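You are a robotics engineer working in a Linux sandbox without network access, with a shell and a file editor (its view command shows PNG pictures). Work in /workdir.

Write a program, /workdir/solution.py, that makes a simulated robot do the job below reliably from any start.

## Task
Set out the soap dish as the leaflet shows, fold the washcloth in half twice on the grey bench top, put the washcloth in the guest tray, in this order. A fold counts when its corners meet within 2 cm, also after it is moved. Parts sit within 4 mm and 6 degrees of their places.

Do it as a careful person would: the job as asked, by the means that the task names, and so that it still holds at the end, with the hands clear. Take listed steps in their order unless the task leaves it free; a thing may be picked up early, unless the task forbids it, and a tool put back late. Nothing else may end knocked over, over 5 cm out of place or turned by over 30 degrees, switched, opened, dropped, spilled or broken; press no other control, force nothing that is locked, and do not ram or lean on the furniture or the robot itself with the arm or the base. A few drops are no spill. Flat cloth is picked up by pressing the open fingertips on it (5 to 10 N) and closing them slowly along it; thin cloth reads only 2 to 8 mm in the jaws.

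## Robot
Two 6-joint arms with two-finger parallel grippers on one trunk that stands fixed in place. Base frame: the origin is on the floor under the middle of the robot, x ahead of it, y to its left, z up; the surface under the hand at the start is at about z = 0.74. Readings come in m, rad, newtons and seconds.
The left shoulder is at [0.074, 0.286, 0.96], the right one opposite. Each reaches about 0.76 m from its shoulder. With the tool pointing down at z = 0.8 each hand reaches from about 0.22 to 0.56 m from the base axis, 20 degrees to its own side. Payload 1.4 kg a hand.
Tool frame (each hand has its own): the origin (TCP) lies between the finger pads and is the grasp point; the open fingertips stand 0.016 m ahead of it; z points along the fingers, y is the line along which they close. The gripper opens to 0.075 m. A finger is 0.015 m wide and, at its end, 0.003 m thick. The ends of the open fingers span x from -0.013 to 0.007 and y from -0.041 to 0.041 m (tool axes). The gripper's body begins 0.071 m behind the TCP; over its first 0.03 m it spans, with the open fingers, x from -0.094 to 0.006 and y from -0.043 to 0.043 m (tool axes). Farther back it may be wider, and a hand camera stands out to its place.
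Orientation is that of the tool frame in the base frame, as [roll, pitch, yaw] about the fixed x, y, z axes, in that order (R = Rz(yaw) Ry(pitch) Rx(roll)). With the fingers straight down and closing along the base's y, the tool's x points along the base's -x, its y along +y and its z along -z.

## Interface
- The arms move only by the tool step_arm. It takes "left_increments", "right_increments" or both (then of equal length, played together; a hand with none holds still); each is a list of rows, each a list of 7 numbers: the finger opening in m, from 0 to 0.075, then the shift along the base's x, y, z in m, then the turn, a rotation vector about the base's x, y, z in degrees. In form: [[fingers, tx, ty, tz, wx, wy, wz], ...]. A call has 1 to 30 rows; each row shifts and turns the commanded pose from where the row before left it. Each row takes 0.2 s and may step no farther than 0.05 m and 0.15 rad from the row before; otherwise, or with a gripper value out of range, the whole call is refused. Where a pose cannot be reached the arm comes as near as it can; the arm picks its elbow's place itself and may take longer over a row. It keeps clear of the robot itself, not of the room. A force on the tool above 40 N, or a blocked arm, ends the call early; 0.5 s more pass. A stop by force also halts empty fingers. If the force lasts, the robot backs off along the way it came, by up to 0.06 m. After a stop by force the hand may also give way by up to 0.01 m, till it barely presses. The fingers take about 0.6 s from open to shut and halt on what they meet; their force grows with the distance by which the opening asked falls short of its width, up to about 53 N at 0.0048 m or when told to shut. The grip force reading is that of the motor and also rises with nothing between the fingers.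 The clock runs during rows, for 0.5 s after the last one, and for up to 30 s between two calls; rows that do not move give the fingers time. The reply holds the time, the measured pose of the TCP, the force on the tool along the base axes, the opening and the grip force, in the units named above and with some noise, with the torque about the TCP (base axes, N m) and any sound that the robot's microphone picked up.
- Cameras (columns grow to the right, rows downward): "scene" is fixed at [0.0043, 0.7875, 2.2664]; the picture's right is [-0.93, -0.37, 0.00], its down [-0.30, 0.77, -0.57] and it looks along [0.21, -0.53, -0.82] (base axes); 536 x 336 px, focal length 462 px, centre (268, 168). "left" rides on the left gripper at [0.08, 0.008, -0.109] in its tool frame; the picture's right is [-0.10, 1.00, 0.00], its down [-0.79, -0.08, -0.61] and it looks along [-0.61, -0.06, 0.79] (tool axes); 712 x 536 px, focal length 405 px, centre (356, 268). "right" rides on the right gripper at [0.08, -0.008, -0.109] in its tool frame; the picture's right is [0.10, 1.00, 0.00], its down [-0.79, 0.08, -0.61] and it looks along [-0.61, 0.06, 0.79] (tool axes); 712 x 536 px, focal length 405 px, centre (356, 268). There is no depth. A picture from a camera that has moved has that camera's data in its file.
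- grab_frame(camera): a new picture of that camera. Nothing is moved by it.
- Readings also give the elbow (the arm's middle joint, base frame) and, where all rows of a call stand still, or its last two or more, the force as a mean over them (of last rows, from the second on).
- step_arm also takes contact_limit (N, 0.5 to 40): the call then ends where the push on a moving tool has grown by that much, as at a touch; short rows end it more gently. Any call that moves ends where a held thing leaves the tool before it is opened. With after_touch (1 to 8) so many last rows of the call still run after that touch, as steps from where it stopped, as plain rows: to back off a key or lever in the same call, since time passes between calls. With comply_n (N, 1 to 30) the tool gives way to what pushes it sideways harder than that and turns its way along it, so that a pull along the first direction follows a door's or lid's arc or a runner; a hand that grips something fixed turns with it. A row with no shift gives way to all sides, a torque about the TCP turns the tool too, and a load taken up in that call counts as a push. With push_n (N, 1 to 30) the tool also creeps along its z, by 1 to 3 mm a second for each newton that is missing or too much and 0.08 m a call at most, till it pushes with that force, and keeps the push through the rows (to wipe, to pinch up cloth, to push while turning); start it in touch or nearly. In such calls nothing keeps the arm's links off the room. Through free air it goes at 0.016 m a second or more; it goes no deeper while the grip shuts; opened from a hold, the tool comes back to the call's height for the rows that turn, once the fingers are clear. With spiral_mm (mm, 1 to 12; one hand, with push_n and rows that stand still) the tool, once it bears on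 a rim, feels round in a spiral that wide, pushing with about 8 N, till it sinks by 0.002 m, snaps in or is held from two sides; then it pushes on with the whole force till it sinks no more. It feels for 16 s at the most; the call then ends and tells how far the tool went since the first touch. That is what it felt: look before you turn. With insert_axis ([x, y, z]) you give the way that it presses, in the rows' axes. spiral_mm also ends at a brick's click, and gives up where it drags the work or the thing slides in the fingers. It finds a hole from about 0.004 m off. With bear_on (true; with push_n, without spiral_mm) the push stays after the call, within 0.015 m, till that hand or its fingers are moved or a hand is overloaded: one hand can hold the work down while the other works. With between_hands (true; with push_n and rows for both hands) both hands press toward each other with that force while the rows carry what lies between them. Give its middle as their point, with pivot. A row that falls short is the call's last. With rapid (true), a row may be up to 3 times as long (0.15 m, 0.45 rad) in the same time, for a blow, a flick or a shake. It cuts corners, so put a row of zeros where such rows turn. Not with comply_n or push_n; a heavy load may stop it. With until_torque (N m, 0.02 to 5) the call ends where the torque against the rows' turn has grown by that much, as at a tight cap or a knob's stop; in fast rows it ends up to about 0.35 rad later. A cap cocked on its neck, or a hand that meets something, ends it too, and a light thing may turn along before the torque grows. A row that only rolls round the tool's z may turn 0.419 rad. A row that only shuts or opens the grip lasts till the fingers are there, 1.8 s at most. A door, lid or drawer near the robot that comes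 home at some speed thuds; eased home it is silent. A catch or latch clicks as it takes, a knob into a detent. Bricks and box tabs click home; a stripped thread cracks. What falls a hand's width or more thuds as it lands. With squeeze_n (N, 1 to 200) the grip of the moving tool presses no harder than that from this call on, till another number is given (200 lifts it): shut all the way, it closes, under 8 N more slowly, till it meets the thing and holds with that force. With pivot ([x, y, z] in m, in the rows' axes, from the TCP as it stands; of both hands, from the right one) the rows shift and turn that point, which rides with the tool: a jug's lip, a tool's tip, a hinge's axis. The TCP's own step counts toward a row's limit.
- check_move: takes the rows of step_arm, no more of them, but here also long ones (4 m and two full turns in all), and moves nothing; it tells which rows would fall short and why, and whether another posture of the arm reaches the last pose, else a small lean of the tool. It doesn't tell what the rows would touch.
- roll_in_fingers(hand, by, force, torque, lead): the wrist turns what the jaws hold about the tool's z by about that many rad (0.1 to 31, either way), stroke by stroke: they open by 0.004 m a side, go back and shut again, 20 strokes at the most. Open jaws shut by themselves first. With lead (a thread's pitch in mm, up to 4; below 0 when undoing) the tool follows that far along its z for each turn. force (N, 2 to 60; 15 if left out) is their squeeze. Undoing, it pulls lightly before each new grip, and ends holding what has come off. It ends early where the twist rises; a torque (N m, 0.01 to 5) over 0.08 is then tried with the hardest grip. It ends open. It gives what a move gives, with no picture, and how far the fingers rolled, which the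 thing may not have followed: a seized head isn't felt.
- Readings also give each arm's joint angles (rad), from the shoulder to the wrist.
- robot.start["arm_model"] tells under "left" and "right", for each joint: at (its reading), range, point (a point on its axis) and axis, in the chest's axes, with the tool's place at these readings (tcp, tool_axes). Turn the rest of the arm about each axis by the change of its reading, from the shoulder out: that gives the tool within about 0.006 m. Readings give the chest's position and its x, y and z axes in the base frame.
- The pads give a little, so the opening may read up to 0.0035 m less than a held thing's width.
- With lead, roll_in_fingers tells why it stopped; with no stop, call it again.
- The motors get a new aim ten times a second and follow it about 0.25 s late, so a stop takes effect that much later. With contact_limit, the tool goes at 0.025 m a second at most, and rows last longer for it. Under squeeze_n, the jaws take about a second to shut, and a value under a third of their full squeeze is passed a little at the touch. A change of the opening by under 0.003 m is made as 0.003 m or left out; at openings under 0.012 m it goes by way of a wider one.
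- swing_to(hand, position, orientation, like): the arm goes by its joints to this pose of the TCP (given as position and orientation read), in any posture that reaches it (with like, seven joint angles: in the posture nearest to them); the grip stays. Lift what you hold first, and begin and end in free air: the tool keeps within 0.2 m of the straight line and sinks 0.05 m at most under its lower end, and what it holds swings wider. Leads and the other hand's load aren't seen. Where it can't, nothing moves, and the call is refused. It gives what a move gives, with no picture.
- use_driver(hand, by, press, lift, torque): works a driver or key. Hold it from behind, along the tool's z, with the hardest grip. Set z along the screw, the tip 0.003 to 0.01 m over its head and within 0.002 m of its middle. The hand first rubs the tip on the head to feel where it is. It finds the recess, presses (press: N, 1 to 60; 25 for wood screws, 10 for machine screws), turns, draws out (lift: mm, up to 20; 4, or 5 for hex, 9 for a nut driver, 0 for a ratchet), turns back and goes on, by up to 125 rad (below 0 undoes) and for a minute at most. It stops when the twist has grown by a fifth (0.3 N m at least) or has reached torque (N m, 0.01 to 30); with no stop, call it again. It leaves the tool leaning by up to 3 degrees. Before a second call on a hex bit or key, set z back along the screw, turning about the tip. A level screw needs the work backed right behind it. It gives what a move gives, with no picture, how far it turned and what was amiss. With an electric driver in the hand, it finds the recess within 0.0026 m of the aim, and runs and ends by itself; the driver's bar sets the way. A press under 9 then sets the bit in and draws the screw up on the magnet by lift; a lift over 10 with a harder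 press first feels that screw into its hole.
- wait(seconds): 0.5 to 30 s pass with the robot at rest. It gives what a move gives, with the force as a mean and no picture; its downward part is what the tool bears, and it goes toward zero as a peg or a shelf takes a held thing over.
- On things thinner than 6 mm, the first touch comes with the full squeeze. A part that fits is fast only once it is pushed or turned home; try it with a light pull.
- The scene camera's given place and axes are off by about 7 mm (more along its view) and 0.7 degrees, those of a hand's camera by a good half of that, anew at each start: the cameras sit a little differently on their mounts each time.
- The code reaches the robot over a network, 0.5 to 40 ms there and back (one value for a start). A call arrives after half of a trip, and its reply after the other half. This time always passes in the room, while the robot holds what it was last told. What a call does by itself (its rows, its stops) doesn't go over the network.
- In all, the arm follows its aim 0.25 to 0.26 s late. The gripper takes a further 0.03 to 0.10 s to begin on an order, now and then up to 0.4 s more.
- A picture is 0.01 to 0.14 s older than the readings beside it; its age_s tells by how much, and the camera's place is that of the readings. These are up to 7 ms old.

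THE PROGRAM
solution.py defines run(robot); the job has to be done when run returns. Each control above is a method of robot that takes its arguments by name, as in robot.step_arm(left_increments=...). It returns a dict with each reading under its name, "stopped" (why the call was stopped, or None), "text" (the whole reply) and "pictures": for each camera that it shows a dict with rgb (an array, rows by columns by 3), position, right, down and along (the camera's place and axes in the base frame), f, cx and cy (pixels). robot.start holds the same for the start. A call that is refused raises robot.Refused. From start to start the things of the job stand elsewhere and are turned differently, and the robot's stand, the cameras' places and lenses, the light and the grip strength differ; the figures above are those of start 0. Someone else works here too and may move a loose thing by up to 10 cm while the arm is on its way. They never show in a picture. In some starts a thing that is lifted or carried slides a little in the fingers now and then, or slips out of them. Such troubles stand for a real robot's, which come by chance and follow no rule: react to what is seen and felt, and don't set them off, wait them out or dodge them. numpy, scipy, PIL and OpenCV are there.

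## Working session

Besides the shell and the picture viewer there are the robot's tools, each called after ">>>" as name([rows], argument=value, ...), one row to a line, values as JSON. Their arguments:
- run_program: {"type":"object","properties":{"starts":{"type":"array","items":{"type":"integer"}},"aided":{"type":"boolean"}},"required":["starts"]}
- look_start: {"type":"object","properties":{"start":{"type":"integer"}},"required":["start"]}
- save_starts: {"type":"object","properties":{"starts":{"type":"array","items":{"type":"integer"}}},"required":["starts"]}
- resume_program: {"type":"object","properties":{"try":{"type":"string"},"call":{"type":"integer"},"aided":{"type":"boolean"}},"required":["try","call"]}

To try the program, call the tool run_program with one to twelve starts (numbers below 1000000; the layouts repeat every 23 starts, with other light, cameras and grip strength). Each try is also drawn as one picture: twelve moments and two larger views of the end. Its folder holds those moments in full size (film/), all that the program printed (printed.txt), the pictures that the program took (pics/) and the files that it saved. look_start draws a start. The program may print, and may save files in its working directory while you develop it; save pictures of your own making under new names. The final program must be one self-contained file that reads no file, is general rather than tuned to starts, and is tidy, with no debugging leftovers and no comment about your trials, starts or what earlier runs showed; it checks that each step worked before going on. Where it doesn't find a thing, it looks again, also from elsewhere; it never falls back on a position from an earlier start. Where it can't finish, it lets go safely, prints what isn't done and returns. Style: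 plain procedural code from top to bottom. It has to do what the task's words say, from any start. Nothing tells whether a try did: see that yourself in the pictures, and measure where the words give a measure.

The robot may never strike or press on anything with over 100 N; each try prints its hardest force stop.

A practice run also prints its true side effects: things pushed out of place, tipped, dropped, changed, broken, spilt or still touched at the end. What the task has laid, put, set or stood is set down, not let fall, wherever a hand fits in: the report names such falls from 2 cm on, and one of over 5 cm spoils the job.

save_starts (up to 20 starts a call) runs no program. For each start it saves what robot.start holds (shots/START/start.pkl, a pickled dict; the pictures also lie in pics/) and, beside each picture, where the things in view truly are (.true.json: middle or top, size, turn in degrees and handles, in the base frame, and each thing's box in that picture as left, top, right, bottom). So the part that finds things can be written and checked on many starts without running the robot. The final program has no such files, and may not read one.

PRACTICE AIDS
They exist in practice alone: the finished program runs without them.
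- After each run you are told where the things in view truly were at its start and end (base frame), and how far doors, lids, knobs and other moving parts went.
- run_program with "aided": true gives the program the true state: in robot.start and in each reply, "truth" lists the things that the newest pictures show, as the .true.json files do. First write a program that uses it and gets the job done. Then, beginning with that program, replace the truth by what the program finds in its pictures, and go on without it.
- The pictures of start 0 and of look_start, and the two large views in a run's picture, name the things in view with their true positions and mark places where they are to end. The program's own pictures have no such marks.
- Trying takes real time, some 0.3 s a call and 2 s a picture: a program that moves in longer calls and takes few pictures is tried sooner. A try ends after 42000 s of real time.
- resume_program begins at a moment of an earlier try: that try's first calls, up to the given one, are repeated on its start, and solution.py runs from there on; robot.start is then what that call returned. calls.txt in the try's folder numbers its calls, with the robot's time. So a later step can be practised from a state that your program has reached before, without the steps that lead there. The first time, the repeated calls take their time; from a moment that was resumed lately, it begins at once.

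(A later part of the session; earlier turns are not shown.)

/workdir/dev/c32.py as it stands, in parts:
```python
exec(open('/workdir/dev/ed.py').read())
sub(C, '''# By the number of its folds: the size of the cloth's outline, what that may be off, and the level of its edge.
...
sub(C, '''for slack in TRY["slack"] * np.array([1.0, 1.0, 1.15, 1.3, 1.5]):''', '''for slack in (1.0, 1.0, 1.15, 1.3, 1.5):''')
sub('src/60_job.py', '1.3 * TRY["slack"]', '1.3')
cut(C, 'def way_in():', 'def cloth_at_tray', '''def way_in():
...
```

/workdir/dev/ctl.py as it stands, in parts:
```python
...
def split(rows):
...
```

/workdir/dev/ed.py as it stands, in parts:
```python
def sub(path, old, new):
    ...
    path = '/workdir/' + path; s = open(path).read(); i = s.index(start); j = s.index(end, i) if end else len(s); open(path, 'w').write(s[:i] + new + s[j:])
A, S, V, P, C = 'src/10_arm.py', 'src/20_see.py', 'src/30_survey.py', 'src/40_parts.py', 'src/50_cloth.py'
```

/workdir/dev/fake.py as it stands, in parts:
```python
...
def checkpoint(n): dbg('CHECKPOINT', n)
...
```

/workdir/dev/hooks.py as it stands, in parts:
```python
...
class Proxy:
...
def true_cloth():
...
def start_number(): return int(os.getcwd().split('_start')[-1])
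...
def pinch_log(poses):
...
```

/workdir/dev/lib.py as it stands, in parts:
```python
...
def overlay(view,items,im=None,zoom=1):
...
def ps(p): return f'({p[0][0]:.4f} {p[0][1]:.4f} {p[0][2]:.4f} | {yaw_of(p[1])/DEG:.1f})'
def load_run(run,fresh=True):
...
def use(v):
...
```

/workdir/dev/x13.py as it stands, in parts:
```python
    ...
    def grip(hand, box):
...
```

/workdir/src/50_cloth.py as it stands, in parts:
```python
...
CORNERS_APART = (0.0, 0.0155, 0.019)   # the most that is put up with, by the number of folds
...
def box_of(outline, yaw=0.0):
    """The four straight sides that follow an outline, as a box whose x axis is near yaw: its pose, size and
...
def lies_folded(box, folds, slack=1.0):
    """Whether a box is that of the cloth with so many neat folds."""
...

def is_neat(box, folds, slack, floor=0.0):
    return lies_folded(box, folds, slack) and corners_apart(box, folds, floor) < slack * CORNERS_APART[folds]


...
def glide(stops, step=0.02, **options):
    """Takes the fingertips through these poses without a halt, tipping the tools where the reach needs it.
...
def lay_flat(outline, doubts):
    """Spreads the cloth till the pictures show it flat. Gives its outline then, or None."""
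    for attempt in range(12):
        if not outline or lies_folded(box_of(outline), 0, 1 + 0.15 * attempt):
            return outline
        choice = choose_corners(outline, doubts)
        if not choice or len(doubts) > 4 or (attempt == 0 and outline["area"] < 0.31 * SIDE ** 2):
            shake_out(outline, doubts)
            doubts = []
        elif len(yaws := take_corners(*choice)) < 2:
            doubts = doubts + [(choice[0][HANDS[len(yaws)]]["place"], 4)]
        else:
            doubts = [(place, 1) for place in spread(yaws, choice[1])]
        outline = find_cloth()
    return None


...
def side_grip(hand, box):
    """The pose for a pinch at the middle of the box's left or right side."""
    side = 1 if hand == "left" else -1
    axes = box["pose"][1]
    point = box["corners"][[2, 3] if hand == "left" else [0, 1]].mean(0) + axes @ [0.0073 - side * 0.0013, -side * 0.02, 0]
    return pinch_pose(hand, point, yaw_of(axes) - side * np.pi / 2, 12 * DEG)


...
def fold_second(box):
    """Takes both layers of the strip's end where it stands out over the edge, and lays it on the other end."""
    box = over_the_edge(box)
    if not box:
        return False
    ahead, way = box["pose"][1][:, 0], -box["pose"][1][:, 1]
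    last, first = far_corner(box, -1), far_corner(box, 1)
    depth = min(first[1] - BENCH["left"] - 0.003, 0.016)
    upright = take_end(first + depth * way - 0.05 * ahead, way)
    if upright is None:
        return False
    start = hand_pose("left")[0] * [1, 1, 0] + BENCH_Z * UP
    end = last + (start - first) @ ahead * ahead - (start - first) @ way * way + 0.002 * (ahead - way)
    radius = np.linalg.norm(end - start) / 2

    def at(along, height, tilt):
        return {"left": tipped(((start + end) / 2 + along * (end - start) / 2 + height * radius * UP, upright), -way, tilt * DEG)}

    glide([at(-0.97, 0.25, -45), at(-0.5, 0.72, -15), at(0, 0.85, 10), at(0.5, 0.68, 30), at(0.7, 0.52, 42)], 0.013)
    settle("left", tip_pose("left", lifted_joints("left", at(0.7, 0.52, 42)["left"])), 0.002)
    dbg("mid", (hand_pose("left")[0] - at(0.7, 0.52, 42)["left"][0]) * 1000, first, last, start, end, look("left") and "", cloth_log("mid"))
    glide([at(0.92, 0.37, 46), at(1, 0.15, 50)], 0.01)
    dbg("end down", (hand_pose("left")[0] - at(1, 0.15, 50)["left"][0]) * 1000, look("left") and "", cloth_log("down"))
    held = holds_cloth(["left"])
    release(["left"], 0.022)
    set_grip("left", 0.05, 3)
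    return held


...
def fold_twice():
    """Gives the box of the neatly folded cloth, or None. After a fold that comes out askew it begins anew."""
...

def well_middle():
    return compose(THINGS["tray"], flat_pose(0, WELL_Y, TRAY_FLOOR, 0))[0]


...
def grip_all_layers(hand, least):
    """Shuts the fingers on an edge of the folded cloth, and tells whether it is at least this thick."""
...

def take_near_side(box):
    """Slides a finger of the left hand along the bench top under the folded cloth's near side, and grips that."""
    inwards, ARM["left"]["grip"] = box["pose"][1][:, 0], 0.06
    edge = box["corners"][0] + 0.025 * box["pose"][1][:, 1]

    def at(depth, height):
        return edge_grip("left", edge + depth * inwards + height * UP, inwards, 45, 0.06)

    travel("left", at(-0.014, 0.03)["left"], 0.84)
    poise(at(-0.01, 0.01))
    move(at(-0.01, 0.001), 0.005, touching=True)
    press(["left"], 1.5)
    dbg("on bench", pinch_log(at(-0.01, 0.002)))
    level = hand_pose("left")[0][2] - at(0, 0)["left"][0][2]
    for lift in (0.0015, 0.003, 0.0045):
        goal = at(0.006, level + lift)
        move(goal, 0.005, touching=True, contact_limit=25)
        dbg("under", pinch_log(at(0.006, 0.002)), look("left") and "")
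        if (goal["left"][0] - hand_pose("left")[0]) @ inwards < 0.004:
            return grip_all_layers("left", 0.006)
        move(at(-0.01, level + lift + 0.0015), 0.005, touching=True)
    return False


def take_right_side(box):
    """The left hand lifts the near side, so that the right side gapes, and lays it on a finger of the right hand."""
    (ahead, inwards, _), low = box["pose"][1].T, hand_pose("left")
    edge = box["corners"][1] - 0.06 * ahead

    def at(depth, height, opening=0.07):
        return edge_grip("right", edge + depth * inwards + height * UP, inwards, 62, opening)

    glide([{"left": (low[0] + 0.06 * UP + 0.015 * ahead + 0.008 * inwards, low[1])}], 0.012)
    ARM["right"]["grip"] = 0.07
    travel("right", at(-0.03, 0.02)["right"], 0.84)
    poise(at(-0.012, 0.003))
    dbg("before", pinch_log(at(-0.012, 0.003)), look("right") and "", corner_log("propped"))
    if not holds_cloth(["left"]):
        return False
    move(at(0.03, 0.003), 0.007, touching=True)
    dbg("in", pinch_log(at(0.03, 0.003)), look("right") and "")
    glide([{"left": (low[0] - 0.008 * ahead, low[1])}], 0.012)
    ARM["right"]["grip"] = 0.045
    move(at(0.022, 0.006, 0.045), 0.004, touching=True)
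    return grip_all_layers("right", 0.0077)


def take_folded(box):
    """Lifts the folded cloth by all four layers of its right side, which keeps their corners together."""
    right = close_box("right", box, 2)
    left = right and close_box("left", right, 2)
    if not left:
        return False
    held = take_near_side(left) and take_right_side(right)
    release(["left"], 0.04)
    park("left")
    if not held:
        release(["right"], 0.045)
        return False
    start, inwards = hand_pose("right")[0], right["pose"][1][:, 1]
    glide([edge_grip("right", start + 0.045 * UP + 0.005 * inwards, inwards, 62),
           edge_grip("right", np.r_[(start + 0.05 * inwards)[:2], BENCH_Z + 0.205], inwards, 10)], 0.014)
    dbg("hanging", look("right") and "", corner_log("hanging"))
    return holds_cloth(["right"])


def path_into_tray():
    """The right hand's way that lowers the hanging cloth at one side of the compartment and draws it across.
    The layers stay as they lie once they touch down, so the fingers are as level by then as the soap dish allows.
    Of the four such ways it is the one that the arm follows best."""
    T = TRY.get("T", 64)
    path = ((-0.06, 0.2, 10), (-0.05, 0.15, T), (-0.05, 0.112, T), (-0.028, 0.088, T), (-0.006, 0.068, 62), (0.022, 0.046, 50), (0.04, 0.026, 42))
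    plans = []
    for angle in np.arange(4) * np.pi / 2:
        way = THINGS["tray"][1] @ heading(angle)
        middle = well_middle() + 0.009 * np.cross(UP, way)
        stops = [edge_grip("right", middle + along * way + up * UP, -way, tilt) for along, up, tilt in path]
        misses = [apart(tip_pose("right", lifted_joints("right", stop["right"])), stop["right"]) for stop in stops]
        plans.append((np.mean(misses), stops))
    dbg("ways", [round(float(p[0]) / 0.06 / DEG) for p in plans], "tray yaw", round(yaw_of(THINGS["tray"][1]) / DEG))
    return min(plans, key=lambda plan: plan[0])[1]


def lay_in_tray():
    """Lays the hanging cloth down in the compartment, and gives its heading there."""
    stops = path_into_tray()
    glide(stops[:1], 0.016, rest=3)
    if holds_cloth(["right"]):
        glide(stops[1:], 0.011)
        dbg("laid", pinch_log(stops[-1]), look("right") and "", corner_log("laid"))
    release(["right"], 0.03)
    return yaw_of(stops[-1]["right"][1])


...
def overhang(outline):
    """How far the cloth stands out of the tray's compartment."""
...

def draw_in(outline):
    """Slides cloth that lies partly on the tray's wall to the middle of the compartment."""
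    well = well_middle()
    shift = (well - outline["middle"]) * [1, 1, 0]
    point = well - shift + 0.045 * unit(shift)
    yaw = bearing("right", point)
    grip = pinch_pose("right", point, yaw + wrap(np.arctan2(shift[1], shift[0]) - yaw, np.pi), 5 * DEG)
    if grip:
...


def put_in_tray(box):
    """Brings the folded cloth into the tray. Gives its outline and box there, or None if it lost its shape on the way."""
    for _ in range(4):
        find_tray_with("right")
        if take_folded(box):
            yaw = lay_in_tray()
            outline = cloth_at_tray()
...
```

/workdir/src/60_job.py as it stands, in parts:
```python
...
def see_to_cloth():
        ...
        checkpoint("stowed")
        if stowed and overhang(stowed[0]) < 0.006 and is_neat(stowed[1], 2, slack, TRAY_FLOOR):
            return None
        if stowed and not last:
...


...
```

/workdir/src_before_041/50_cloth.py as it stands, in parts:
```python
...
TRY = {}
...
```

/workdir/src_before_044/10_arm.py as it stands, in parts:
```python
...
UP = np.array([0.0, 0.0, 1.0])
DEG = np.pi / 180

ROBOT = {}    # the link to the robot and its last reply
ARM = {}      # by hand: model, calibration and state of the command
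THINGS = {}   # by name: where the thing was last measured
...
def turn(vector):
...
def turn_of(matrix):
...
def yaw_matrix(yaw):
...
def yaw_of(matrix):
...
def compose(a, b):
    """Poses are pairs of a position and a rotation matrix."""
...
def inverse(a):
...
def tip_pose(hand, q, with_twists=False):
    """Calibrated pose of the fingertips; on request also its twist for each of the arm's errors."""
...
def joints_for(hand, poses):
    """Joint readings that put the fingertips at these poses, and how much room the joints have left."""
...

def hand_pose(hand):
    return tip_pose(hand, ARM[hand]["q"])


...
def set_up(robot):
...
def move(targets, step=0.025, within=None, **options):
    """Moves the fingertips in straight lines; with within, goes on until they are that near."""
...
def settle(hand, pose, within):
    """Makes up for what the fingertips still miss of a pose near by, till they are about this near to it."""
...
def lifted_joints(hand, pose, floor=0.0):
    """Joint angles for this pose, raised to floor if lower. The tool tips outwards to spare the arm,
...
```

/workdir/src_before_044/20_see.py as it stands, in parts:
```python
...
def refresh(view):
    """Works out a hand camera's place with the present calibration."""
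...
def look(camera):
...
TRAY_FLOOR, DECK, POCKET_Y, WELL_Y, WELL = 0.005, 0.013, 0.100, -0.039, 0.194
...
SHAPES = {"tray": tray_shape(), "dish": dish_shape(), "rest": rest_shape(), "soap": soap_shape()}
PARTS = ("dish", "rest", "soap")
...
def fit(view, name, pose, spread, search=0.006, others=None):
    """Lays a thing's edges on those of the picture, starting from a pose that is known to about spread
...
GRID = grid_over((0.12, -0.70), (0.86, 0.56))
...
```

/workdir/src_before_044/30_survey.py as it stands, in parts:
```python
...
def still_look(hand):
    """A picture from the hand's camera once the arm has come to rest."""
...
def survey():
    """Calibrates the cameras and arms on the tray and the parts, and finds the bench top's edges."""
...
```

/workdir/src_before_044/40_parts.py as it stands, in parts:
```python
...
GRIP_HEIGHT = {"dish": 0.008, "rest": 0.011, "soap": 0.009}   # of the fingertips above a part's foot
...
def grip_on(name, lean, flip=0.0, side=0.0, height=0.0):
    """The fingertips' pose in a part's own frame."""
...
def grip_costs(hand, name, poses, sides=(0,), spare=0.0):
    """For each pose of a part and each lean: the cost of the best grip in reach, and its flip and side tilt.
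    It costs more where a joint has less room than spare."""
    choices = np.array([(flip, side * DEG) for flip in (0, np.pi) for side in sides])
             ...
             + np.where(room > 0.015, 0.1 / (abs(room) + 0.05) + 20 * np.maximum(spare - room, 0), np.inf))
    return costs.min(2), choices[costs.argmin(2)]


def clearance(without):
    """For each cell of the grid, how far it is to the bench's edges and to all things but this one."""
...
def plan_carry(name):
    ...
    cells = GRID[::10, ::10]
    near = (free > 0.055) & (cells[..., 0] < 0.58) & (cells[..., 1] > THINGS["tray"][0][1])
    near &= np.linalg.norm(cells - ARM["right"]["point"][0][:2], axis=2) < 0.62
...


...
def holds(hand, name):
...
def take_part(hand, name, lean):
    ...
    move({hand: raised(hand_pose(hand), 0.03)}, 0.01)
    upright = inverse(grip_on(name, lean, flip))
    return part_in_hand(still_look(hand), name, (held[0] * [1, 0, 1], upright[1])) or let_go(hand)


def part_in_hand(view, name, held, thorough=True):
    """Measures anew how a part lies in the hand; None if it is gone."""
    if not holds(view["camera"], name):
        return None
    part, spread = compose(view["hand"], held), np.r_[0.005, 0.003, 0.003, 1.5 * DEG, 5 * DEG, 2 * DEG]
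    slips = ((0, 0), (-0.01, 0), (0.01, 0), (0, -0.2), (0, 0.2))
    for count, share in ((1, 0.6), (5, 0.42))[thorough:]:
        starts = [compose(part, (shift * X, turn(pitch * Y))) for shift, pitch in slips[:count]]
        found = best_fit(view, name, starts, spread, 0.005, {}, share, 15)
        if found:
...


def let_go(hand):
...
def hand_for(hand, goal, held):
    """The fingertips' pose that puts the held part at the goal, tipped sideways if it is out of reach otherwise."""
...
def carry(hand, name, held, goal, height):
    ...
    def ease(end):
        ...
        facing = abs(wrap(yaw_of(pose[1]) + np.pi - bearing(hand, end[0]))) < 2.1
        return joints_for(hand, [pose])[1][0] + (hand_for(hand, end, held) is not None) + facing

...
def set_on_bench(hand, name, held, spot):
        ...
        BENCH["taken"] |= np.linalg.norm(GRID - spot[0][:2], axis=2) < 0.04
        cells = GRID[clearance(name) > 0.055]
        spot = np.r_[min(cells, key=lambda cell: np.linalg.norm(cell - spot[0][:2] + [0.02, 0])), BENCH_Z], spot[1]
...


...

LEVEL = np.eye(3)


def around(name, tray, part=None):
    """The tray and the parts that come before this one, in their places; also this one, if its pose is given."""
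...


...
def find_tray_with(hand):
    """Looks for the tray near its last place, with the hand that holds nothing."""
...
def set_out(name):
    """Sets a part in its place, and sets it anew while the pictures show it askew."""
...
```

```bash
cd /workdir/dev; cat > t_slip.py <<'E'
from lib import *
V=load_run('044_start134')
ims=[]
for i in (101,102,103,104):
    v=V[i]; use(v); refresh(v)
    t=v['true']['soap']; tr=v['true']['tray']
    print(i,'true soap',ps(t),'hand',ps(v['hand']))
    im=v['rgb'][...,::-1].copy()
    if i>101:
        held=inverse(grip_on('soap',-15*DEG,0))
        part=compose(v['hand'],held); spread=np.r_[0.005,0.003,0.003,1.5*DEG,5*DEG,2*DEG]
        out=[]
        for dz in (0,-0.007,-0.014):
            for dx in (0,-0.01,0.01):
                f=fit(v,'soap',compose(part,(dx*X+dz*UP,LEVEL)),spread,0.005,{})
                if f: out.append((round(f['share'],2),f['count'],dx,dz,(compose(inverse(part),f['pose'])[0]*1000).round().tolist(),(turn_of(part[1].T@f['pose'][1])/DEG).round().tolist(),f['pose']))
        out.sort(key=lambda o:-o[0])
        for o in out[:4]: print('  ',o[:6])
        im=overlay(v,[('soap',out[0][6],(0,0,255))],im)
    ims.append(im)
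cv2.imwrite('/workdir/view/m.png',np.vstack([np.hstack(ims[:2]),np.hstack(ims[2:])]))
E
python3 t_slip.py
```

```text
101 true soap (0.5510 -0.0390 0.7400 | -31.0) hand (0.5507 -0.0394 0.7699 | -30.5)
102 true soap (0.5500 -0.0390 0.7400 | -30.0) hand (0.5474 -0.0361 0.7693 | -29.7)
   (np.float64(0.58), 38, -0.01, -0.007, [-4.0, -1.0, -13.0], [0.0, 6.0, 1.0])
   (np.float64(0.57), 35, 0, -0.007, [-4.0, 1.0, -13.0], [-0.0, 7.0, -0.0])
   (np.float64(0.5), 38, 0, -0.014, [-1.0, 0.0, -18.0], [-0.0, -3.0, -0.0])
   (np.float64(0.41), 34, 0, 0, [-3.0, 1.0, -0.0], [-0.0, -1.0, -0.0])
103 true soap (0.5390 -0.2460 0.7840 | -76.0) hand (0.5398 -0.2458 0.8124 | -76.4)
   (np.float64(0.67), 39, 0, -0.014, [-2.0, -0.0, -17.0], [-0.0, -3.0, -1.0])
   (np.float64(0.54), 39, -0.01, -0.014, [-5.0, -1.0, -13.0], [-0.0, 1.0, -0.0])
   (np.float64(0.53), 38, 0, -0.007, [-3.0, -2.0, -10.0], [0.0, -0.0, -1.0])
   (np.float64(0.52), 42, -0.01, 0, [-12.0, -4.0, 1.0], [0.0, 1.0, -0.0])
104 true soap (0.5420 -0.2560 0.7710 | -78.0) hand (0.5418 -0.2551 0.7976 | -78.3)
   (np.float64(0.68), 38, 0, -0.014, [1.0, -2.0, -14.0], [0.0, -2.0, 0.0])
   (np.float64(0.49), 41, 0, 0, [-0.0, -4.0, -3.0], [0.0, 2.0, 0.0])
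   (np.float64(0.44), 41, 0, -0.007, [-0.0, -2.0, -12.0], [0.0, 3.0, 0.0])
   (np.float64(0.39), 41, -0.01, 0, [-7.0, -4.0, -0.0], [0.0, -1.0, -1.0])
```

View /workdir/view/m.png

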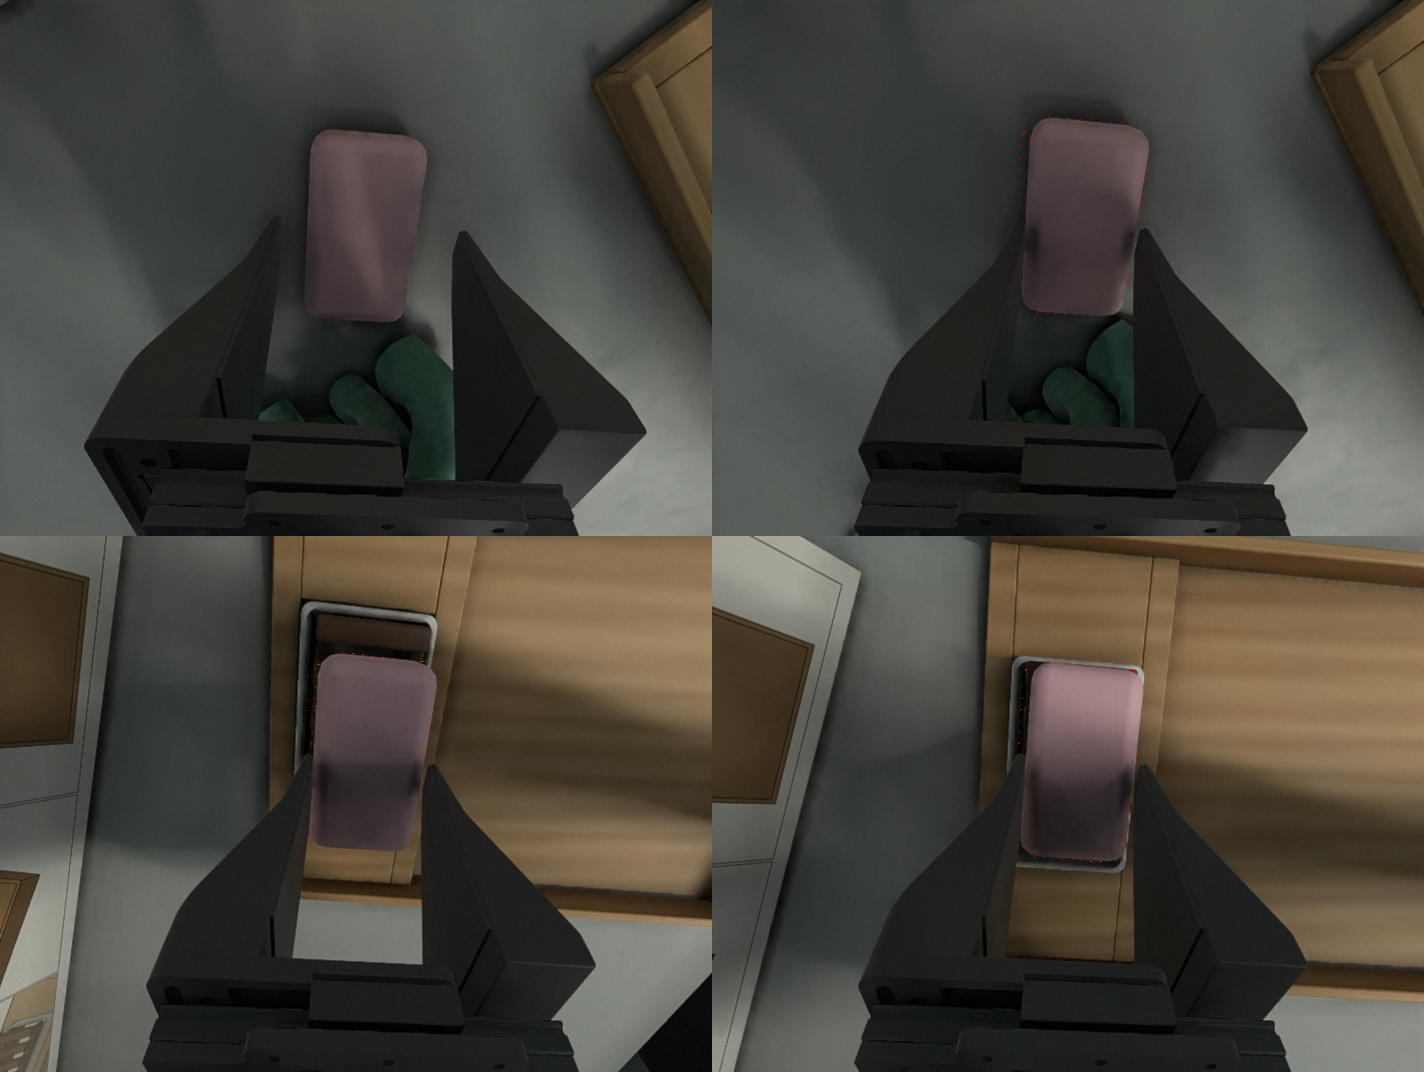

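```bash
cd /workdir/dev; cat > t_slip2.py <<'E'
from lib import *
import re
def dbg(*a): pass
rows=[]
for run in sys.argv[1:]:
    V=load_run(run); L=open(f'/workdir/runs/{run}/dbg.txt').read().split('\n')
    calls={}
    for l in L:
        m=re.match(r'\[(\d+)\] fits (dish|rest|soap) (left|right) (\[.*\])',l)
        if m and m[4].count('(')+m[4].count('None')==5: calls[int(m[1])]=(m[2],m[3])
    for v in V:
        if v['n'] not in calls or v['camera']!=calls[v['n']][1]: continue
        name,hand=calls[v['n']]; use(v); refresh(v)
        if not holds(hand,name) or name not in v['true']: continue
        t=v['true'][name]; H=v['hand']
        # nominal: upright part under the fingertips
        lean=np.arcsin(H[1][2,0]); 
        yaw=yaw_of(H[1]); part=(H[0]-(GRIP_HEIGHT[name]+0.007*abs(np.sin(lean)))*UP,yaw_matrix(yaw))
        sunk=(part[0][2]-t[0][2])*1000
        spread=np.r_[0.005,0.003,0.003,1.5*DEG,5*DEG,2*DEG]
        slips=((0,0,0),(-0.01,0,0),(0.01,0,0),(0,0,-0.2),(0,0,0.2),(0,0.007,0),(0,0.015,0))
        F=[fit(v,name,compose(part,(a*X-b*UP,turn(c*Y))),spread,0.005,{}) for a,b,c in slips]
        F=[(i,f) for i,f in enumerate(F) if f and f['count']>15]
        if not F: continue
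        s=f"{run[-3:]} {v['n']} {name} true sunk {sunk:4.0f} |"
        for key in (lambda e:e[1]['share']-9*(e[0]>4),lambda e:e[1]['share'],lambda e:e[1]['share']*e[1]['count']**0.5):
            i,f=max(F,key=key); s+=f" #{i} {f['share']:.2f}/{f['count']} sunk {(part[0][2]-f['pose'][0][2])*1000:3.0f} |"
        print(s,flush=True)
E
(python3 t_slip2.py 044_start{127,128,129,130,131,132} > /tmp/a.txt &  python3 t_slip2.py 044_start{133,134,135,136,137,138} > /tmp/b.txt; wait); cat /tmp/a.txt /tmp/b.txt | awk '{ if ($0 ~ /#5|#6/ || $6>6) print; n++ } END {print n}'
```

```text
127 103 dish true sunk   12 | #2 0.42/67 sunk   4 | #5 0.63/70 sunk   8 | #5 0.63/70 sunk   8 |
127 143 dish true sunk    6 | #0 0.44/62 sunk  -5 | #6 0.45/76 sunk  11 | #6 0.45/76 sunk  11 |
127 177 dish true sunk   11 | #1 0.46/65 sunk  -2 | #1 0.46/65 sunk  -2 | #1 0.46/65 sunk  -2 |
127 191 dish true sunk   10 | #0 0.52/64 sunk  -2 | #0 0.52/64 sunk  -2 | #6 0.49/74 sunk  13 |
127 194 dish true sunk    8 | #0 0.50/68 sunk   1 | #5 0.51/67 sunk   2 | #5 0.51/67 sunk   2 |
133 118 dish true sunk   -0 | #0 0.55/66 sunk  -1 | #0 0.55/66 sunk  -1 | #6 0.52/75 sunk  19 |
133 137 dish true sunk    5 | #0 0.47/66 sunk  -1 | #6 0.48/75 sunk  19 | #6 0.48/75 sunk  19 |
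16Traceback (most recent call last):
  File "/workdir/dev/t_slip2.py", line 22, in <module>
    F=[fit(v,name,compose(part,(a*X-b*UP,turn(c*Y))),spread,0.005,{}) for a,b,c in slips]
       ~~~^^^^^^^^^^^^^^^^^^^^^^^^^^^^^^^^^^^^^^^^^^^^^^^^^^^^^^^^^^^
  File "/workdir/src/20_see.py", line 302, in fit
    pose = best_shift(view, name, pose, spread, search, others)
  File "/workdir/src/20_see.py", line 280, in best_shift
    edges = edge_profiles(view, name, pose, others, 1.5 * search * view["f"] / np.linalg.norm(sight) + 8)
  File "/workdir/src/20_see.py", line 251, in edge_profiles
    points, normals, weights = visible_edges(view, name, pose, others)
                               ~~~~~~~~~~~~~^^^^^^^^^^^^^^^^^^^^^^^^^^
  File "/workdir/src/20_see.py", line 244, in visible_edges
    return points[free], normal[free], 0 * weights + BROWN_ON_WOOD if name == "rest" and on_wood(pose[0]) else weights
                                                                                         ~~~~~~~^^^^^^^^^
  File "/workdir/src/20_see.py", line 213, in on_wood
    local = ((point - THINGS["tray"][0]) @ THINGS["tray"][1])[:2]
                      ~~~~~~^^^^^^^^
KeyError: 'tray'
Traceback (most recent call last):
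  File "/workdir/dev/t_slip2.py", line 22, in <module>
    F=[fit(v,name,compose(part,(a*X-b*UP,turn(c*Y))),spread,0.005,{}) for a,b,c in slips]
       ~~~^^^^^^^^^^^^^^^^^^^^^^^^^^^^^^^^^^^^^^^^^^^^^^^^^^^^^^^^^^^
  File "/workdir/src/20_see.py", line 302, in fit
    pose = best_shift(view, name, pose, spread, search, others)
  File "/workdir/src/20_see.py", line 280, in best_shift
    edges = edge_profiles(view, name, pose, others, 1.5 * search * view["f"] / np.linalg.norm(sight) + 8)
  File "/workdir/src/20_see.py", line 251, in edge_profiles
    points, normals, weights = visible_edges(view, name, pose, others)
                               ~~~~~~~~~~~~~^^^^^^^^^^^^^^^^^^^^^^^^^^
  File "/workdir/src/20_see.py", line 244, in visible_edges
    return points[free], normal[free], 0 * weights + BROWN_ON_WOOD if name == "rest" and on_wood(pose[0]) else weights
                                                                                         ~~~~~~~^^^^^^^^^
  File "/workdir/src/20_see.py", line 213, in on_wood
    local = ((point - THINGS["tray"][0]) @ THINGS["tray"][1])[:2]
                      ~~~~~~^^^^^^^^
KeyError: 'tray'
```

```bash
cd /workdir/dev; sed -i "s/use(v); refresh(v)$/use(v); refresh(v); THINGS.update(v['things'])/" t_slip2.py; (python3 t_slip2.py 044_start{127,128,129,130,131,132} > /tmp/a.txt &  python3 t_slip2.py 044_start{133,134,135,136,137,138} > /tmp/b.txt; wait); cat /tmp/a.txt /tmp/b.txt | awk '{ if ($0 ~ /#5|#6/ || $6>6) print; n++ } END {print n}'
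```

```text
127 103 dish true sunk   12 | #2 0.42/67 sunk   4 | #5 0.63/70 sunk   8 | #5 0.63/70 sunk   8 |
127 143 dish true sunk    6 | #0 0.44/62 sunk  -5 | #6 0.45/76 sunk  11 | #6 0.45/76 sunk  11 |
127 177 dish true sunk   11 | #1 0.46/65 sunk  -2 | #1 0.46/65 sunk  -2 | #1 0.46/65 sunk  -2 |
127 191 dish true sunk   10 | #0 0.52/64 sunk  -2 | #0 0.52/64 sunk  -2 | #6 0.49/74 sunk  13 |
127 194 dish true sunk    8 | #0 0.50/68 sunk   1 | #5 0.51/67 sunk   2 | #5 0.51/67 sunk   2 |
127 256 rest true sunk   -1 | #0 0.59/103 sunk  -1 | #5 0.62/103 sunk  -1 | #5 0.62/103 sunk  -1 |
127 266 rest true sunk   -2 | #0 0.53/103 sunk  -1 | #5 0.55/103 sunk  -0 | #5 0.55/103 sunk  -0 |
127 269 rest true sunk   -2 | #0 0.57/103 sunk  -1 | #5 0.61/103 sunk  -0 | #5 0.61/103 sunk  -0 |
127 295 soap true sunk   -1 | #0 0.71/28 sunk  -1 | #5 0.82/28 sunk  -0 | #5 0.82/28 sunk  -0 |
127 298 soap true sunk    4 | #0 0.58/31 sunk   1 | #5 0.65/31 sunk   3 | #5 0.65/31 sunk   3 |
128 168 dish true sunk    4 | #0 0.54/70 sunk  -3 | #0 0.54/70 sunk  -3 | #6 0.54/76 sunk  20 |
128 198 rest true sunk    3 | #0 0.60/107 sunk  -0 | #5 0.63/108 sunk  -0 | #5 0.63/108 sunk  -0 |
128 201 rest true sunk    1 | #0 0.55/105 sunk  -0 | #5 0.57/106 sunk  -0 | #5 0.57/106 sunk  -0 |
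128 220 rest true sunk   -0 | #0 0.66/104 sunk  -1 | #5 0.67/105 sunk  -1 | #5 0.67/105 sunk  -1 |
129 102 dish true sunk    7 | #0 0.64/70 sunk   4 | #0 0.64/70 sunk   4 | #0 0.64/70 sunk   4 |
129 142 dish true sunk    7 | #0 0.38/65 sunk  -3 | #0 0.38/65 sunk  -3 | #0 0.38/65 sunk  -3 |
129 214 rest true sunk   -0 | #0 0.47/103 sunk  -0 | #5 0.49/105 sunk  -0 | #5 0.49/105 sunk  -0 |
129 240 rest true sunk   -0 | #0 0.45/87 sunk  -2 | #0 0.45/87 sunk  -2 | #5 0.41/107 sunk   4 |
129 243 rest true sunk    0 | #0 0.47/100 sunk  -2 | #0 0.47/100 sunk  -2 | #5 0.46/104 sunk   1 |
130 100 dish true sunk    6 | #0 0.83/69 sunk   3 | #5 0.83/70 sunk   3 | #5 0.83/70 sunk   3 |
130 144 dish true sunk    8 | #2 0.46/87 sunk  -6 | #2 0.46/87 sunk  -6 | #2 0.46/87 sunk  -6 |
130 212 rest true sunk   11 | #4 0.36/58 sunk  -3 | #5 0.42/60 sunk   8 | #5 0.42/60 sunk   8 |
130 231 rest true sunk    1 | #0 0.65/105 sunk   0 | #5 0.66/104 sunk   1 | #5 0.66/104 sunk   1 |
130 234 rest true sunk    1 | #0 0.56/104 sunk   1 | #5 0.58/107 sunk   1 | #5 0.58/107 sunk   1 |
130 289 soap true sunk   -1 | #0 0.80/30 sunk   1 | #5 0.93/30 sunk   2 | #5 0.93/30 sunk   2 |
130 309 soap true sunk    0 | #4 0.60/30 sunk   3 | #5 0.70/30 sunk   3 | #5 0.70/30 sunk   3 |
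131 142 dish true sunk    7 | #4 0.41/64 sunk  -3 | #6 0.42/78 sunk  15 | #6 0.42/78 sunk  15 |
131 173 rest true sunk   -1 | #0 0.61/90 sunk  -1 | #5 0.63/90 sunk  -1 | #5 0.63/90 sunk  -1 |
131 191 rest true sunk    1 | #0 0.54/106 sunk  -0 | #5 0.56/107 sunk  -0 | #5 0.56/107 sunk  -0 |
131 200 rest true sunk    1 | #0 0.47/108 sunk   0 | #5 0.48/108 sunk  -1 | #5 0.48/108 sunk  -1 |
131 203 rest true sunk   -1 | #0 0.56/107 sunk  -0 | #5 0.61/108 sunk   0 | #5 0.61/108 sunk   0 |
132 125 dish true sunk    3 | #0 0.52/67 sunk   2 | #5 0.56/66 sunk   2 | #5 0.56/66 sunk   2 |
132 152 dish true sunk    9 | #4 0.50/50 sunk  -5 | #5 0.54/65 sunk   1 | #5 0.54/65 sunk   1 |
133 118 dish true sunk   -0 | #0 0.55/66 sunk  -1 | #0 0.55/66 sunk  -1 | #6 0.52/75 sunk  19 |
133 137 dish true sunk    5 | #0 0.47/66 sunk  -1 | #6 0.48/75 sunk  19 | #6 0.48/75 sunk  19 |
133 183 rest true sunk   -2 | #0 0.45/121 sunk  -1 | #5 0.52/120 sunk  -1 | #5 0.52/120 sunk  -1 |
133 186 rest true sunk   -4 | #0 0.48/124 sunk  -1 | #5 0.56/123 sunk  -0 | #5 0.56/123 sunk  -0 |
130bash: 21013 Killed                     python3 t_slip2.py 044_start{133,134,135,136,137,138} > /tmp/b.txt
```

```bash
cd /workdir; cp -r src src_before_045; cat dev/ed.py; cat > /tmp/e45.py <<'E'
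exec(open('/workdir/dev/ed.py').read())
P='src/40_parts.py'; C='src/50_cloth.py'; A='src/10_arm.py'; J='src/60_job.py'
# P1
sub(A,'''def hand_pose(hand):''','''def camera_room(hand, poses):
    """How far the hand's camera keeps ahead of the robot's own stand at these poses."""
    return np.array([position[0] + axes[0] @ ARM[hand]["camera"][0] for position, axes in poses]) - 0.21


def hand_pose(hand):''')
sub(P,'''    It costs more where a joint has less room than spare."""''','''    It costs more where a joint has less room than spare, or the camera gets near the robot's stand."""''')
sub(P,'''    return costs.min(2), choices[costs.argmin(2)]''','''    costs += np.maximum(-camera_room(hand, tips), 0).reshape(costs.shape) / 0.002
    return costs.min(2), choices[costs.argmin(2)]''')
sub(P,'''        return joints_for(hand, [pose])[1][0] + (hand_for(hand, end, held) is not None) + facing''',
'''        return (joints_for(hand, [pose])[1][0] + (hand_for(hand, end, held) is not None) + facing
                + 2 * (camera_room(hand, [pose])[0] > -0.01))''')
sub(P,'''    near = (free > 0.055) & (cells[..., 0] < 0.58) & (cells[..., 1] > THINGS["tray"][0][1])''',
'''    near = (free > 0.055) & (abs(cells[..., 0] - 0.44) < 0.145) & (cells[..., 1] > THINGS["tray"][0][1])''')
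sub(P,'''        cells = GRID[clearance(name) > 0.055]''','''        cells = GRID[(clearance(name) > 0.055) & (GRID[..., 0] > 0.31)]''')
# P2
sub(P,'''    slips = ((0, 0), (-0.01, 0), (0.01, 0), (0, -0.2), (0, 0.2))
    for count, share in ((1, 0.6), (5, 0.42))[thorough:]:
        starts = [compose(part, (shift * X, turn(pitch * Y))) for shift, pitch in slips[:count]]
''','''    depth = max(SHAPES[name]["size"][2] - inverse(held)[0][2], 0)   # of the grip
    slips = [(shift, LEVEL) for shift in (0 * X, -0.01 * X, 0.01 * X, -0.45 * depth * UP, -0.88 * depth * UP)]
    slips += [(0 * X, turn(pitch * Y)) for pitch in (-0.2, 0.2)]
    for count, share in ((1, 0.6), (len(slips), 0.42))[thorough:]:
        starts = [compose(part, slip) for slip in slips[:count]]
''')
sub(P,'''    upright = inverse(grip_on(name, lean, flip))
    return part_in_hand(still_look(hand), name, (held[0] * [1, 0, 1], upright[1])) or let_go(hand)
''','''    upright = inverse(grip_on(name, lean, flip))
    held = part_in_hand(still_look(hand), name, (held[0] * [1, 0, 1], upright[1]))
    if held and inverse(held)[0][2] > grip[0][2] + 0.009:   # it has slid down to the very tips, so it is put back
        dbg("slid", inverse(held)[0][2] - grip[0][2])
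        move({hand: compose(pose, inverse(held))}, 0.005, touching=True)
        held = None
    return held or let_go(hand)
''')
sub(P,'''LEVEL = np.eye(3)


def around''','''def around''')
sub(A,'''DEG = np.pi / 180
''','''LEVEL = np.eye(3)
DEG = np.pi / 180
''')
# C1
sub(C,'''    return yaw_of(stops[-1]["right"][1])
''','''    return yaw_of(stops[-1]["right"][1]) + np.pi
''')
sub(C,'''def is_neat(box, folds, slack, floor=0.0):
    return lies_folded(box, folds, slack) and corners_apart(box, folds, floor) < slack * CORNERS_APART[folds]
''','''def is_neat(box, folds, slack):
    return lies_folded(box, folds, slack) and corners_apart(box, folds) < slack * CORNERS_APART[folds]
''')
sub(J,'''        if stowed and overhang(stowed[0]) < 0.006 and is_neat(stowed[1], 2, slack, TRAY_FLOOR):
''','''        if stowed and is_stowed(*stowed, slack):
''')
sub(C,'''def draw_in(outline):''','''def is_stowed(outline, box, slack):
    """Whether the cloth lies inside the compartment, still folded, with its corners together."""
    return (overhang(outline) < 0.006 and lies_folded(box, 2, 1.6 * slack)
            and corners_apart(box, 2, TRAY_FLOOR) < slack * CORNERS_APART[2])


def draw_in(outline):''')
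# C2
sub(C,'''(start - first) @ way * way + 0.002 * (ahead - way)''','''(start - first) @ way * way
    end += 0.007 * way - 0.005 * ahead   # the upper layers creep back and outwards as they are laid down and carried''')
sub(C,'''[0.0073 - side * 0.0013,''','''[0.008 - side * 0.0013,''')
sub(C,'''lies_folded(box_of(outline), 0, 1 + 0.15 * attempt)''','''lies_folded(box_of(outline), 0, 1.1 + 0.15 * attempt)''')
# C4
sub(C,'''def take_near_side(box):
    """Slides a finger of the left hand along the bench top under the folded cloth's near side, and grips that."""''',
'''def take_near_side(box, misses):
    """Slides a finger of the left hand along the bench top under the folded cloth's near side, and grips that.
    After misses it goes deeper, and in the end makes do with the lower two layers."""''')
sub(C,'''        goal = at(0.006, level + lift)''','''        goal = at(0.008 + 0.003 * min(misses, 2), level + lift)''')
sub(C,'''            return grip_all_layers("left", 0.006)''','''            return grip_all_layers("left", (0.0055, 0.005, 0.003)[min(misses, 2)])''')
sub(C,'''def take_folded(box):''','''def take_folded(box, misses):''')
sub(C,'''take_near_side(left) and''','''take_near_side(left, misses) and''')
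sub(C,'''    for _ in range(4):
        find_tray_with("right")
        if take_folded(box):''','''    for misses in range(5):
        find_tray_with("right")
        if take_folded(box, misses):''')
# C3
sub(C,'''    edge = box["corners"][1] - 0.06 * ahead''','''    edge = box["corners"][1] - 0.064 * ahead''')
sub(C,'''low[0] + 0.06 * UP + 0.015 * ahead''','''low[0] + 0.056 * UP + 0.015 * ahead''')
sub(C,'''    T = TRY.get("T", 64)
    path = ((-0.06, 0.2, 10), (-0.05, 0.15, T), (-0.05, 0.112, T), (-0.028, 0.088, T), (-0.006, 0.068, 62), (0.022, 0.046, 50), (0.04, 0.026, 42))
''','''    path = INTO_TRAY
''')
sub(C,'''def well_middle():''','''# The way of the fingertips across the compartment: how far past its middle, how high, and their tilt in degrees.
INTO_TRAY = ((-0.06, 0.2, 10), (-0.05, 0.15, 76), (-0.05, 0.112, 76), (-0.028, 0.088, 76), (-0.006, 0.068, 62),
             (0.024, 0.046, 50), (0.046, 0.024, 42))


def well_middle():''')
sub(C,'''    path = INTO_TRAY
''','')
sub(C,'''for along, up, tilt in path]
        misses''','''for along, up, tilt in INTO_TRAY]
        misses''')
sub(C,'''        glide(stops[1:], 0.011)
''','''        glide(stops[1:], 0.011)
        dbg("laid first", pinch_log(stops[-1]))
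        settle("right", tip_pose("right", lifted_joints("right", stops[-1]["right"])), 0.003)
''')
E
python3 /tmp/e45.py; grep -n "LEVEL = " src/*.py; grep -n "^X\b\|^X, \|^Y\b" src/*.py
cat > dev/e19.py <<'E'
CAP = 130 * 60
PATHS = {'A': INTO_TRAY,
         'B': ((-0.06, 0.2, 10), (-0.05, 0.15, 76), (-0.05, 0.112, 76), (-0.022, 0.094, 76), (0.012, 0.08, 62), (0.036, 0.064, 46), (0.05, 0.042, 42), (0.053, 0.024, 42))}
_apart = corners_apart
def corners_apart(box, folds, floor=0.0):
    LINE.append(f'~{_apart(box, folds, floor) * 1000:.0f}'); return 0.0
def shift_now():
    look('scene'); c = true_cloth()[TRY['ORDER']] @ TRY['AX'] * 1000
    xy = max(np.linalg.norm((a - b)[:2]) for a in c for b in c)
    return f"s{(c[2, 1] + c[3, 1] - c[0, 1] - c[1, 1]) / 2:.0f},x{(c[2, 0] + c[3, 0] - c[0, 0] - c[1, 0]) / 2:.0f},i{(c[1, 0] + c[2, 0] - c[0, 0] - c[3, 0]) / 2:.0f}={xy:.0f}"
def experiment(robot):
    global INTO_TRAY
    set_up(robot); k = start_number()
    TRY['T'] = 'AB'[k % 2]; INTO_TRAY = PATHS[TRY['T']]
    survey(); checkpoint('survey')
    for name in PARTS:
        if not set_out(name): LINE.append('no ' + name); break
        checkpoint(name)
    checkpoint('parts')
    box = fold_twice()
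    if not box: return
    LINE.append(shift_now())
    stowed = put_in_tray(box); checkpoint('stowed'); LINE.append(f"{TRY['T']} " + shift_now())
    if stowed: corners_apart(stowed[1], 2, TRAY_FLOOR); LINE.append(f"size {(stowed[1]['size'] * 1000).round()} lies {lies_folded(stowed[1], 2)} {lies_folded(stowed[1], 2, 1.6)}")
def run(robot):
    try: experiment(Proxy(robot))
    except TimeUp: LINE.append('time up')
    except Exception: dbg(traceback.format_exc()); LINE.append('EXC')
    LINE.append(f'wall {(time.time() - _WALL) / 60:.0f}')
    dbg('SUMMARY', *LINE); print(*LINE)
E
python3 dev/build.py dev/e16.py dev/e19.py; cd dev; python3 fake.py 032_start61 "SHUT[0]=0.008; b=fold_twice(); s=put_in_tray(b); print(s and is_stowed(*s,1.0))" 2>&1 | tail -5; tail -20 /tmp/fake_start0/dbg.txt | cut -c1-200; cat fake.py | head -50
```

```text
def sub(path, old, new):
    path = '/workdir/' + path; s = open(path).read(); assert s.count(old) == 1, (path, old[:60], s.count(old)); open(path, 'w').write(s.replace(old, new))
def cut(path, start, end, new):
    path = '/workdir/' + path; s = open(path).read(); i = s.index(start); j = s.index(end, i) if end else len(s); open(path, 'w').write(s[:i] + new + s[j:])
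A, S, V, P, C = 'src/10_arm.py', 'src/20_see.py', 'src/30_survey.py', 'src/40_parts.py', 'src/50_cloth.py'
src/10_arm.py:20:LEVEL = np.eye(3)
src/50_cloth.py:13:EDGE_LEVEL = (0.002, 0.006, 0.012)
src/20_see.py:114:X, Y, Z = np.eye(3)
True
time 394.8 calls 502 cpu 7.133898586
[449] BOX 2 (0.3985 0.0744 0.7400 | 0.2) size [138. 129.] stray 3 gaps [0. 0. 3. 0.] corners [[330, 14], [467, 5], [468, 145], [330, 133]] 0.2416 
[449] CHECKPOINT quarter
[453] APART 2 left 0.0021 [0.4671 0.0053 0.752 ] 0.0038 [-0.0208  0.0137  0.2498] 
[457] box near (0.3954 0.0739 0.7400 | 0.1) size [138. 131.] stray 2 gaps [0. 1. 0. 1.] corners [[327, 9], [465, 8], [464, 139], [327, 139]]
[461] box near (0.3986 0.0745 0.7400 | -0.1) size [138. 131.] stray 1 gaps [1. 1. 1. 1.] corners [[330, 9], [467, 9], [467, 140], [330, 140]]
[465] on bench l: along 0.0 across -0.1 z -2.0 tilt 0.00 yaw 0.0 w 60.0 | 
[467] under l: along 2.0 across 0.0 z -0.1 tilt 0.01 yaw 0.0 w 60.0 |  
[469] layers left 0.0080  
[473] before r: along 0.1 across 0.0 z 0.1 tilt -0.00 yaw 0.0 w 70.0 |   
[475] in r: along 0.2 across 0.3 z 0.7 tilt 0.04 yaw 0.0 w 70.0 |  
[479] layers right 0.0080  
[484]   GLIDE right (0.4008 0.0913 0.9450 | -179.9) short 0 tip 13
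[485] hanging  
[485] ways [49, 2, 54, 49] tray yaw 106
[487]   GLIDE right (0.6074 -0.3168 0.9450 | 105.9) short 0 tip 12
[489] laid first r: along 0.4 across -0.5 z 0.5 tilt 0.05 yaw 0.1 w 8.0 | 
[490] laid r: along 0.4 across -0.5 z 0.5 tilt 0.05 yaw 0.1 w 8.0 |   
[498] fits tray right [(0.0, 281)]
[498] BOX tray (0.5408 -0.3248 0.7400 | 15.7) size [137. 138.] stray 5 gaps [0. 0. 2. 0.] corners [[494, -409], [625, -373], [589, -239], [455, -278]] well [ 0.5472 -0.3245  0.745 ] -0.0207 
[502] APART 2 right 0.0021 [ 0.4939 -0.4091  0.757 ] -1.2962 [0.0049 0.0233 0.2498] 
# offline stand-in: exact kinematics, cloth drawn as a polygon that follows a script. usage: fake.py run variant
import sys, os, pickle, glob
os.makedirs('/tmp/fake_start0', exist_ok=True); os.chdir('/tmp/fake_start0')
exec(compile(open('/workdir/solution.py').read(), '/workdir/solution.py', 'exec'))
SHUT = [0.004]
class Fake:
    class Refused(Exception): pass
    def __init__(s, run):
        s.a, t, m, si, b, n, s.truth0 = pickle.load(open(f'/workdir/runs/{run}/state_parts.pkl', 'rb'))
        ARM.update(s.a); s.cmd = {h: chain(h, s.a[h]['q'])[0] for h in HANDS}; s.w = {h: 0.05 for h in HANDS}
        s.pics = pickle.load(open(f'/workdir/shots/{int(run.split("start")[1]) % 23}/start.pkl', 'rb'))['pictures']
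        s.t = 0; c = np.array(s.truth0['washcloth']['own_corners']); s.poly = np.array([c[2], c[1], c[1] + [0.02, 0.1, 0], c[3]]); s.start = s.reply(); s.low = 9
    def reply(s):
        r = {'stopped': None, 'text': '', 'time_s': s.t}
        for h in HANDS:
            r.update({h + '_position': s.cmd[h][0].tolist(), h + '_orientation': Rotation.from_matrix(s.cmd[h][1]).as_euler('xyz').tolist(), h + '_grip_width': s.w[h], h + '_contact_force': [0, 0, 0], h + '_joint angles': [0] * 7})
        r['truth'] = [dict(s.truth0['washcloth'], lies_open=1.0, own_corners=np.tile(s.poly[0], (4, 1)).tolist())]
        return r
    def step_arm(s, **k):
        for h in HANDS:
            rows = k.get(h + '_increments', [])
            assert len(rows) <= 30 and (h + '_increments' not in k or rows)
            for row in rows:
                assert 0 <= row[0] <= 0.075 and np.linalg.norm(row[1:4]) <= 0.05 and np.linalg.norm(row[4:]) * DEG <= 0.15, row
                s.cmd[h] = s.cmd[h][0] + row[1:4], turn(np.array(row[4:]) * DEG) @ s.cmd[h][1]; s.w[h] = max(row[0], SHUT[0])
        if 'left_increments' in k and 'right_increments' in k: assert len(k['left_increments']) == len(k['right_increments'])
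        s.t += 0.5 + 0.2 * max(len(k.get(h + '_increments', [])) for h in HANDS)
        return s.reply()
    def grab_frame(s, camera):
        p = dict(s.pics[camera]); im = np.full(p['rgb'].shape, 130, np.uint8)
        pose = compose(hand_pose(camera), ARM[camera]['camera']) if camera in HANDS else camera_pose(p)
        P = np.concatenate([np.linspace(a, b, 20) for a, b in zip(s.poly, np.roll(s.poly, 1, 0))]); P[:, 2] = 0.742
        u = project({'pose': pose, 'f': p['f'], 'centre': np.array([p['cx'], p['cy']]) - 0.5}, P)
        cv2.fillPoly(im, [np.clip(u, -5000, 5000).round().astype(np.int32)], (60, 130, 90)); p['rgb'] = im
        return s.reply() | {'pictures': {camera: p}}
F = Fake(sys.argv[1]); restore(F, f'/workdir/runs/{sys.argv[1]}/state_parts.pkl')
# no friction in the stand-in
FRICTION[:] = 0; STIFFNESS[:] = 1e5
for h in HANDS: ARM[h]['lead'][:] = 0
ASKEW.update({n: np.zeros(6) for n in PARTS})
def rect(c, sx, sy): return np.array([c + [a * sx / 2, b * sy / 2, 0] for a, b in ((-1, -1), (1, -1), (1, 1), (-1, 1))])
_drape = drape
def drape(ends, way, path):
    r = _drape(ends, way, path); length = 0.25 if path[0][1] > 0.2 else 0.13; c = np.mean([p[0] for p in ends.values()], 0) - way * length / 2
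    F.poly = rect(c, 0.275, 0.275) if length > 0.2 else rect(c, 0.139, 0.278)
    return r
_slide = slide
def slide(hand, grip, frame, goal, th):
    _slide(hand, grip, frame, goal, th); T = compose(goal, inverse(frame)); F.poly = T[0] + F.poly @ T[1].T
_fold_second = fold_second
```

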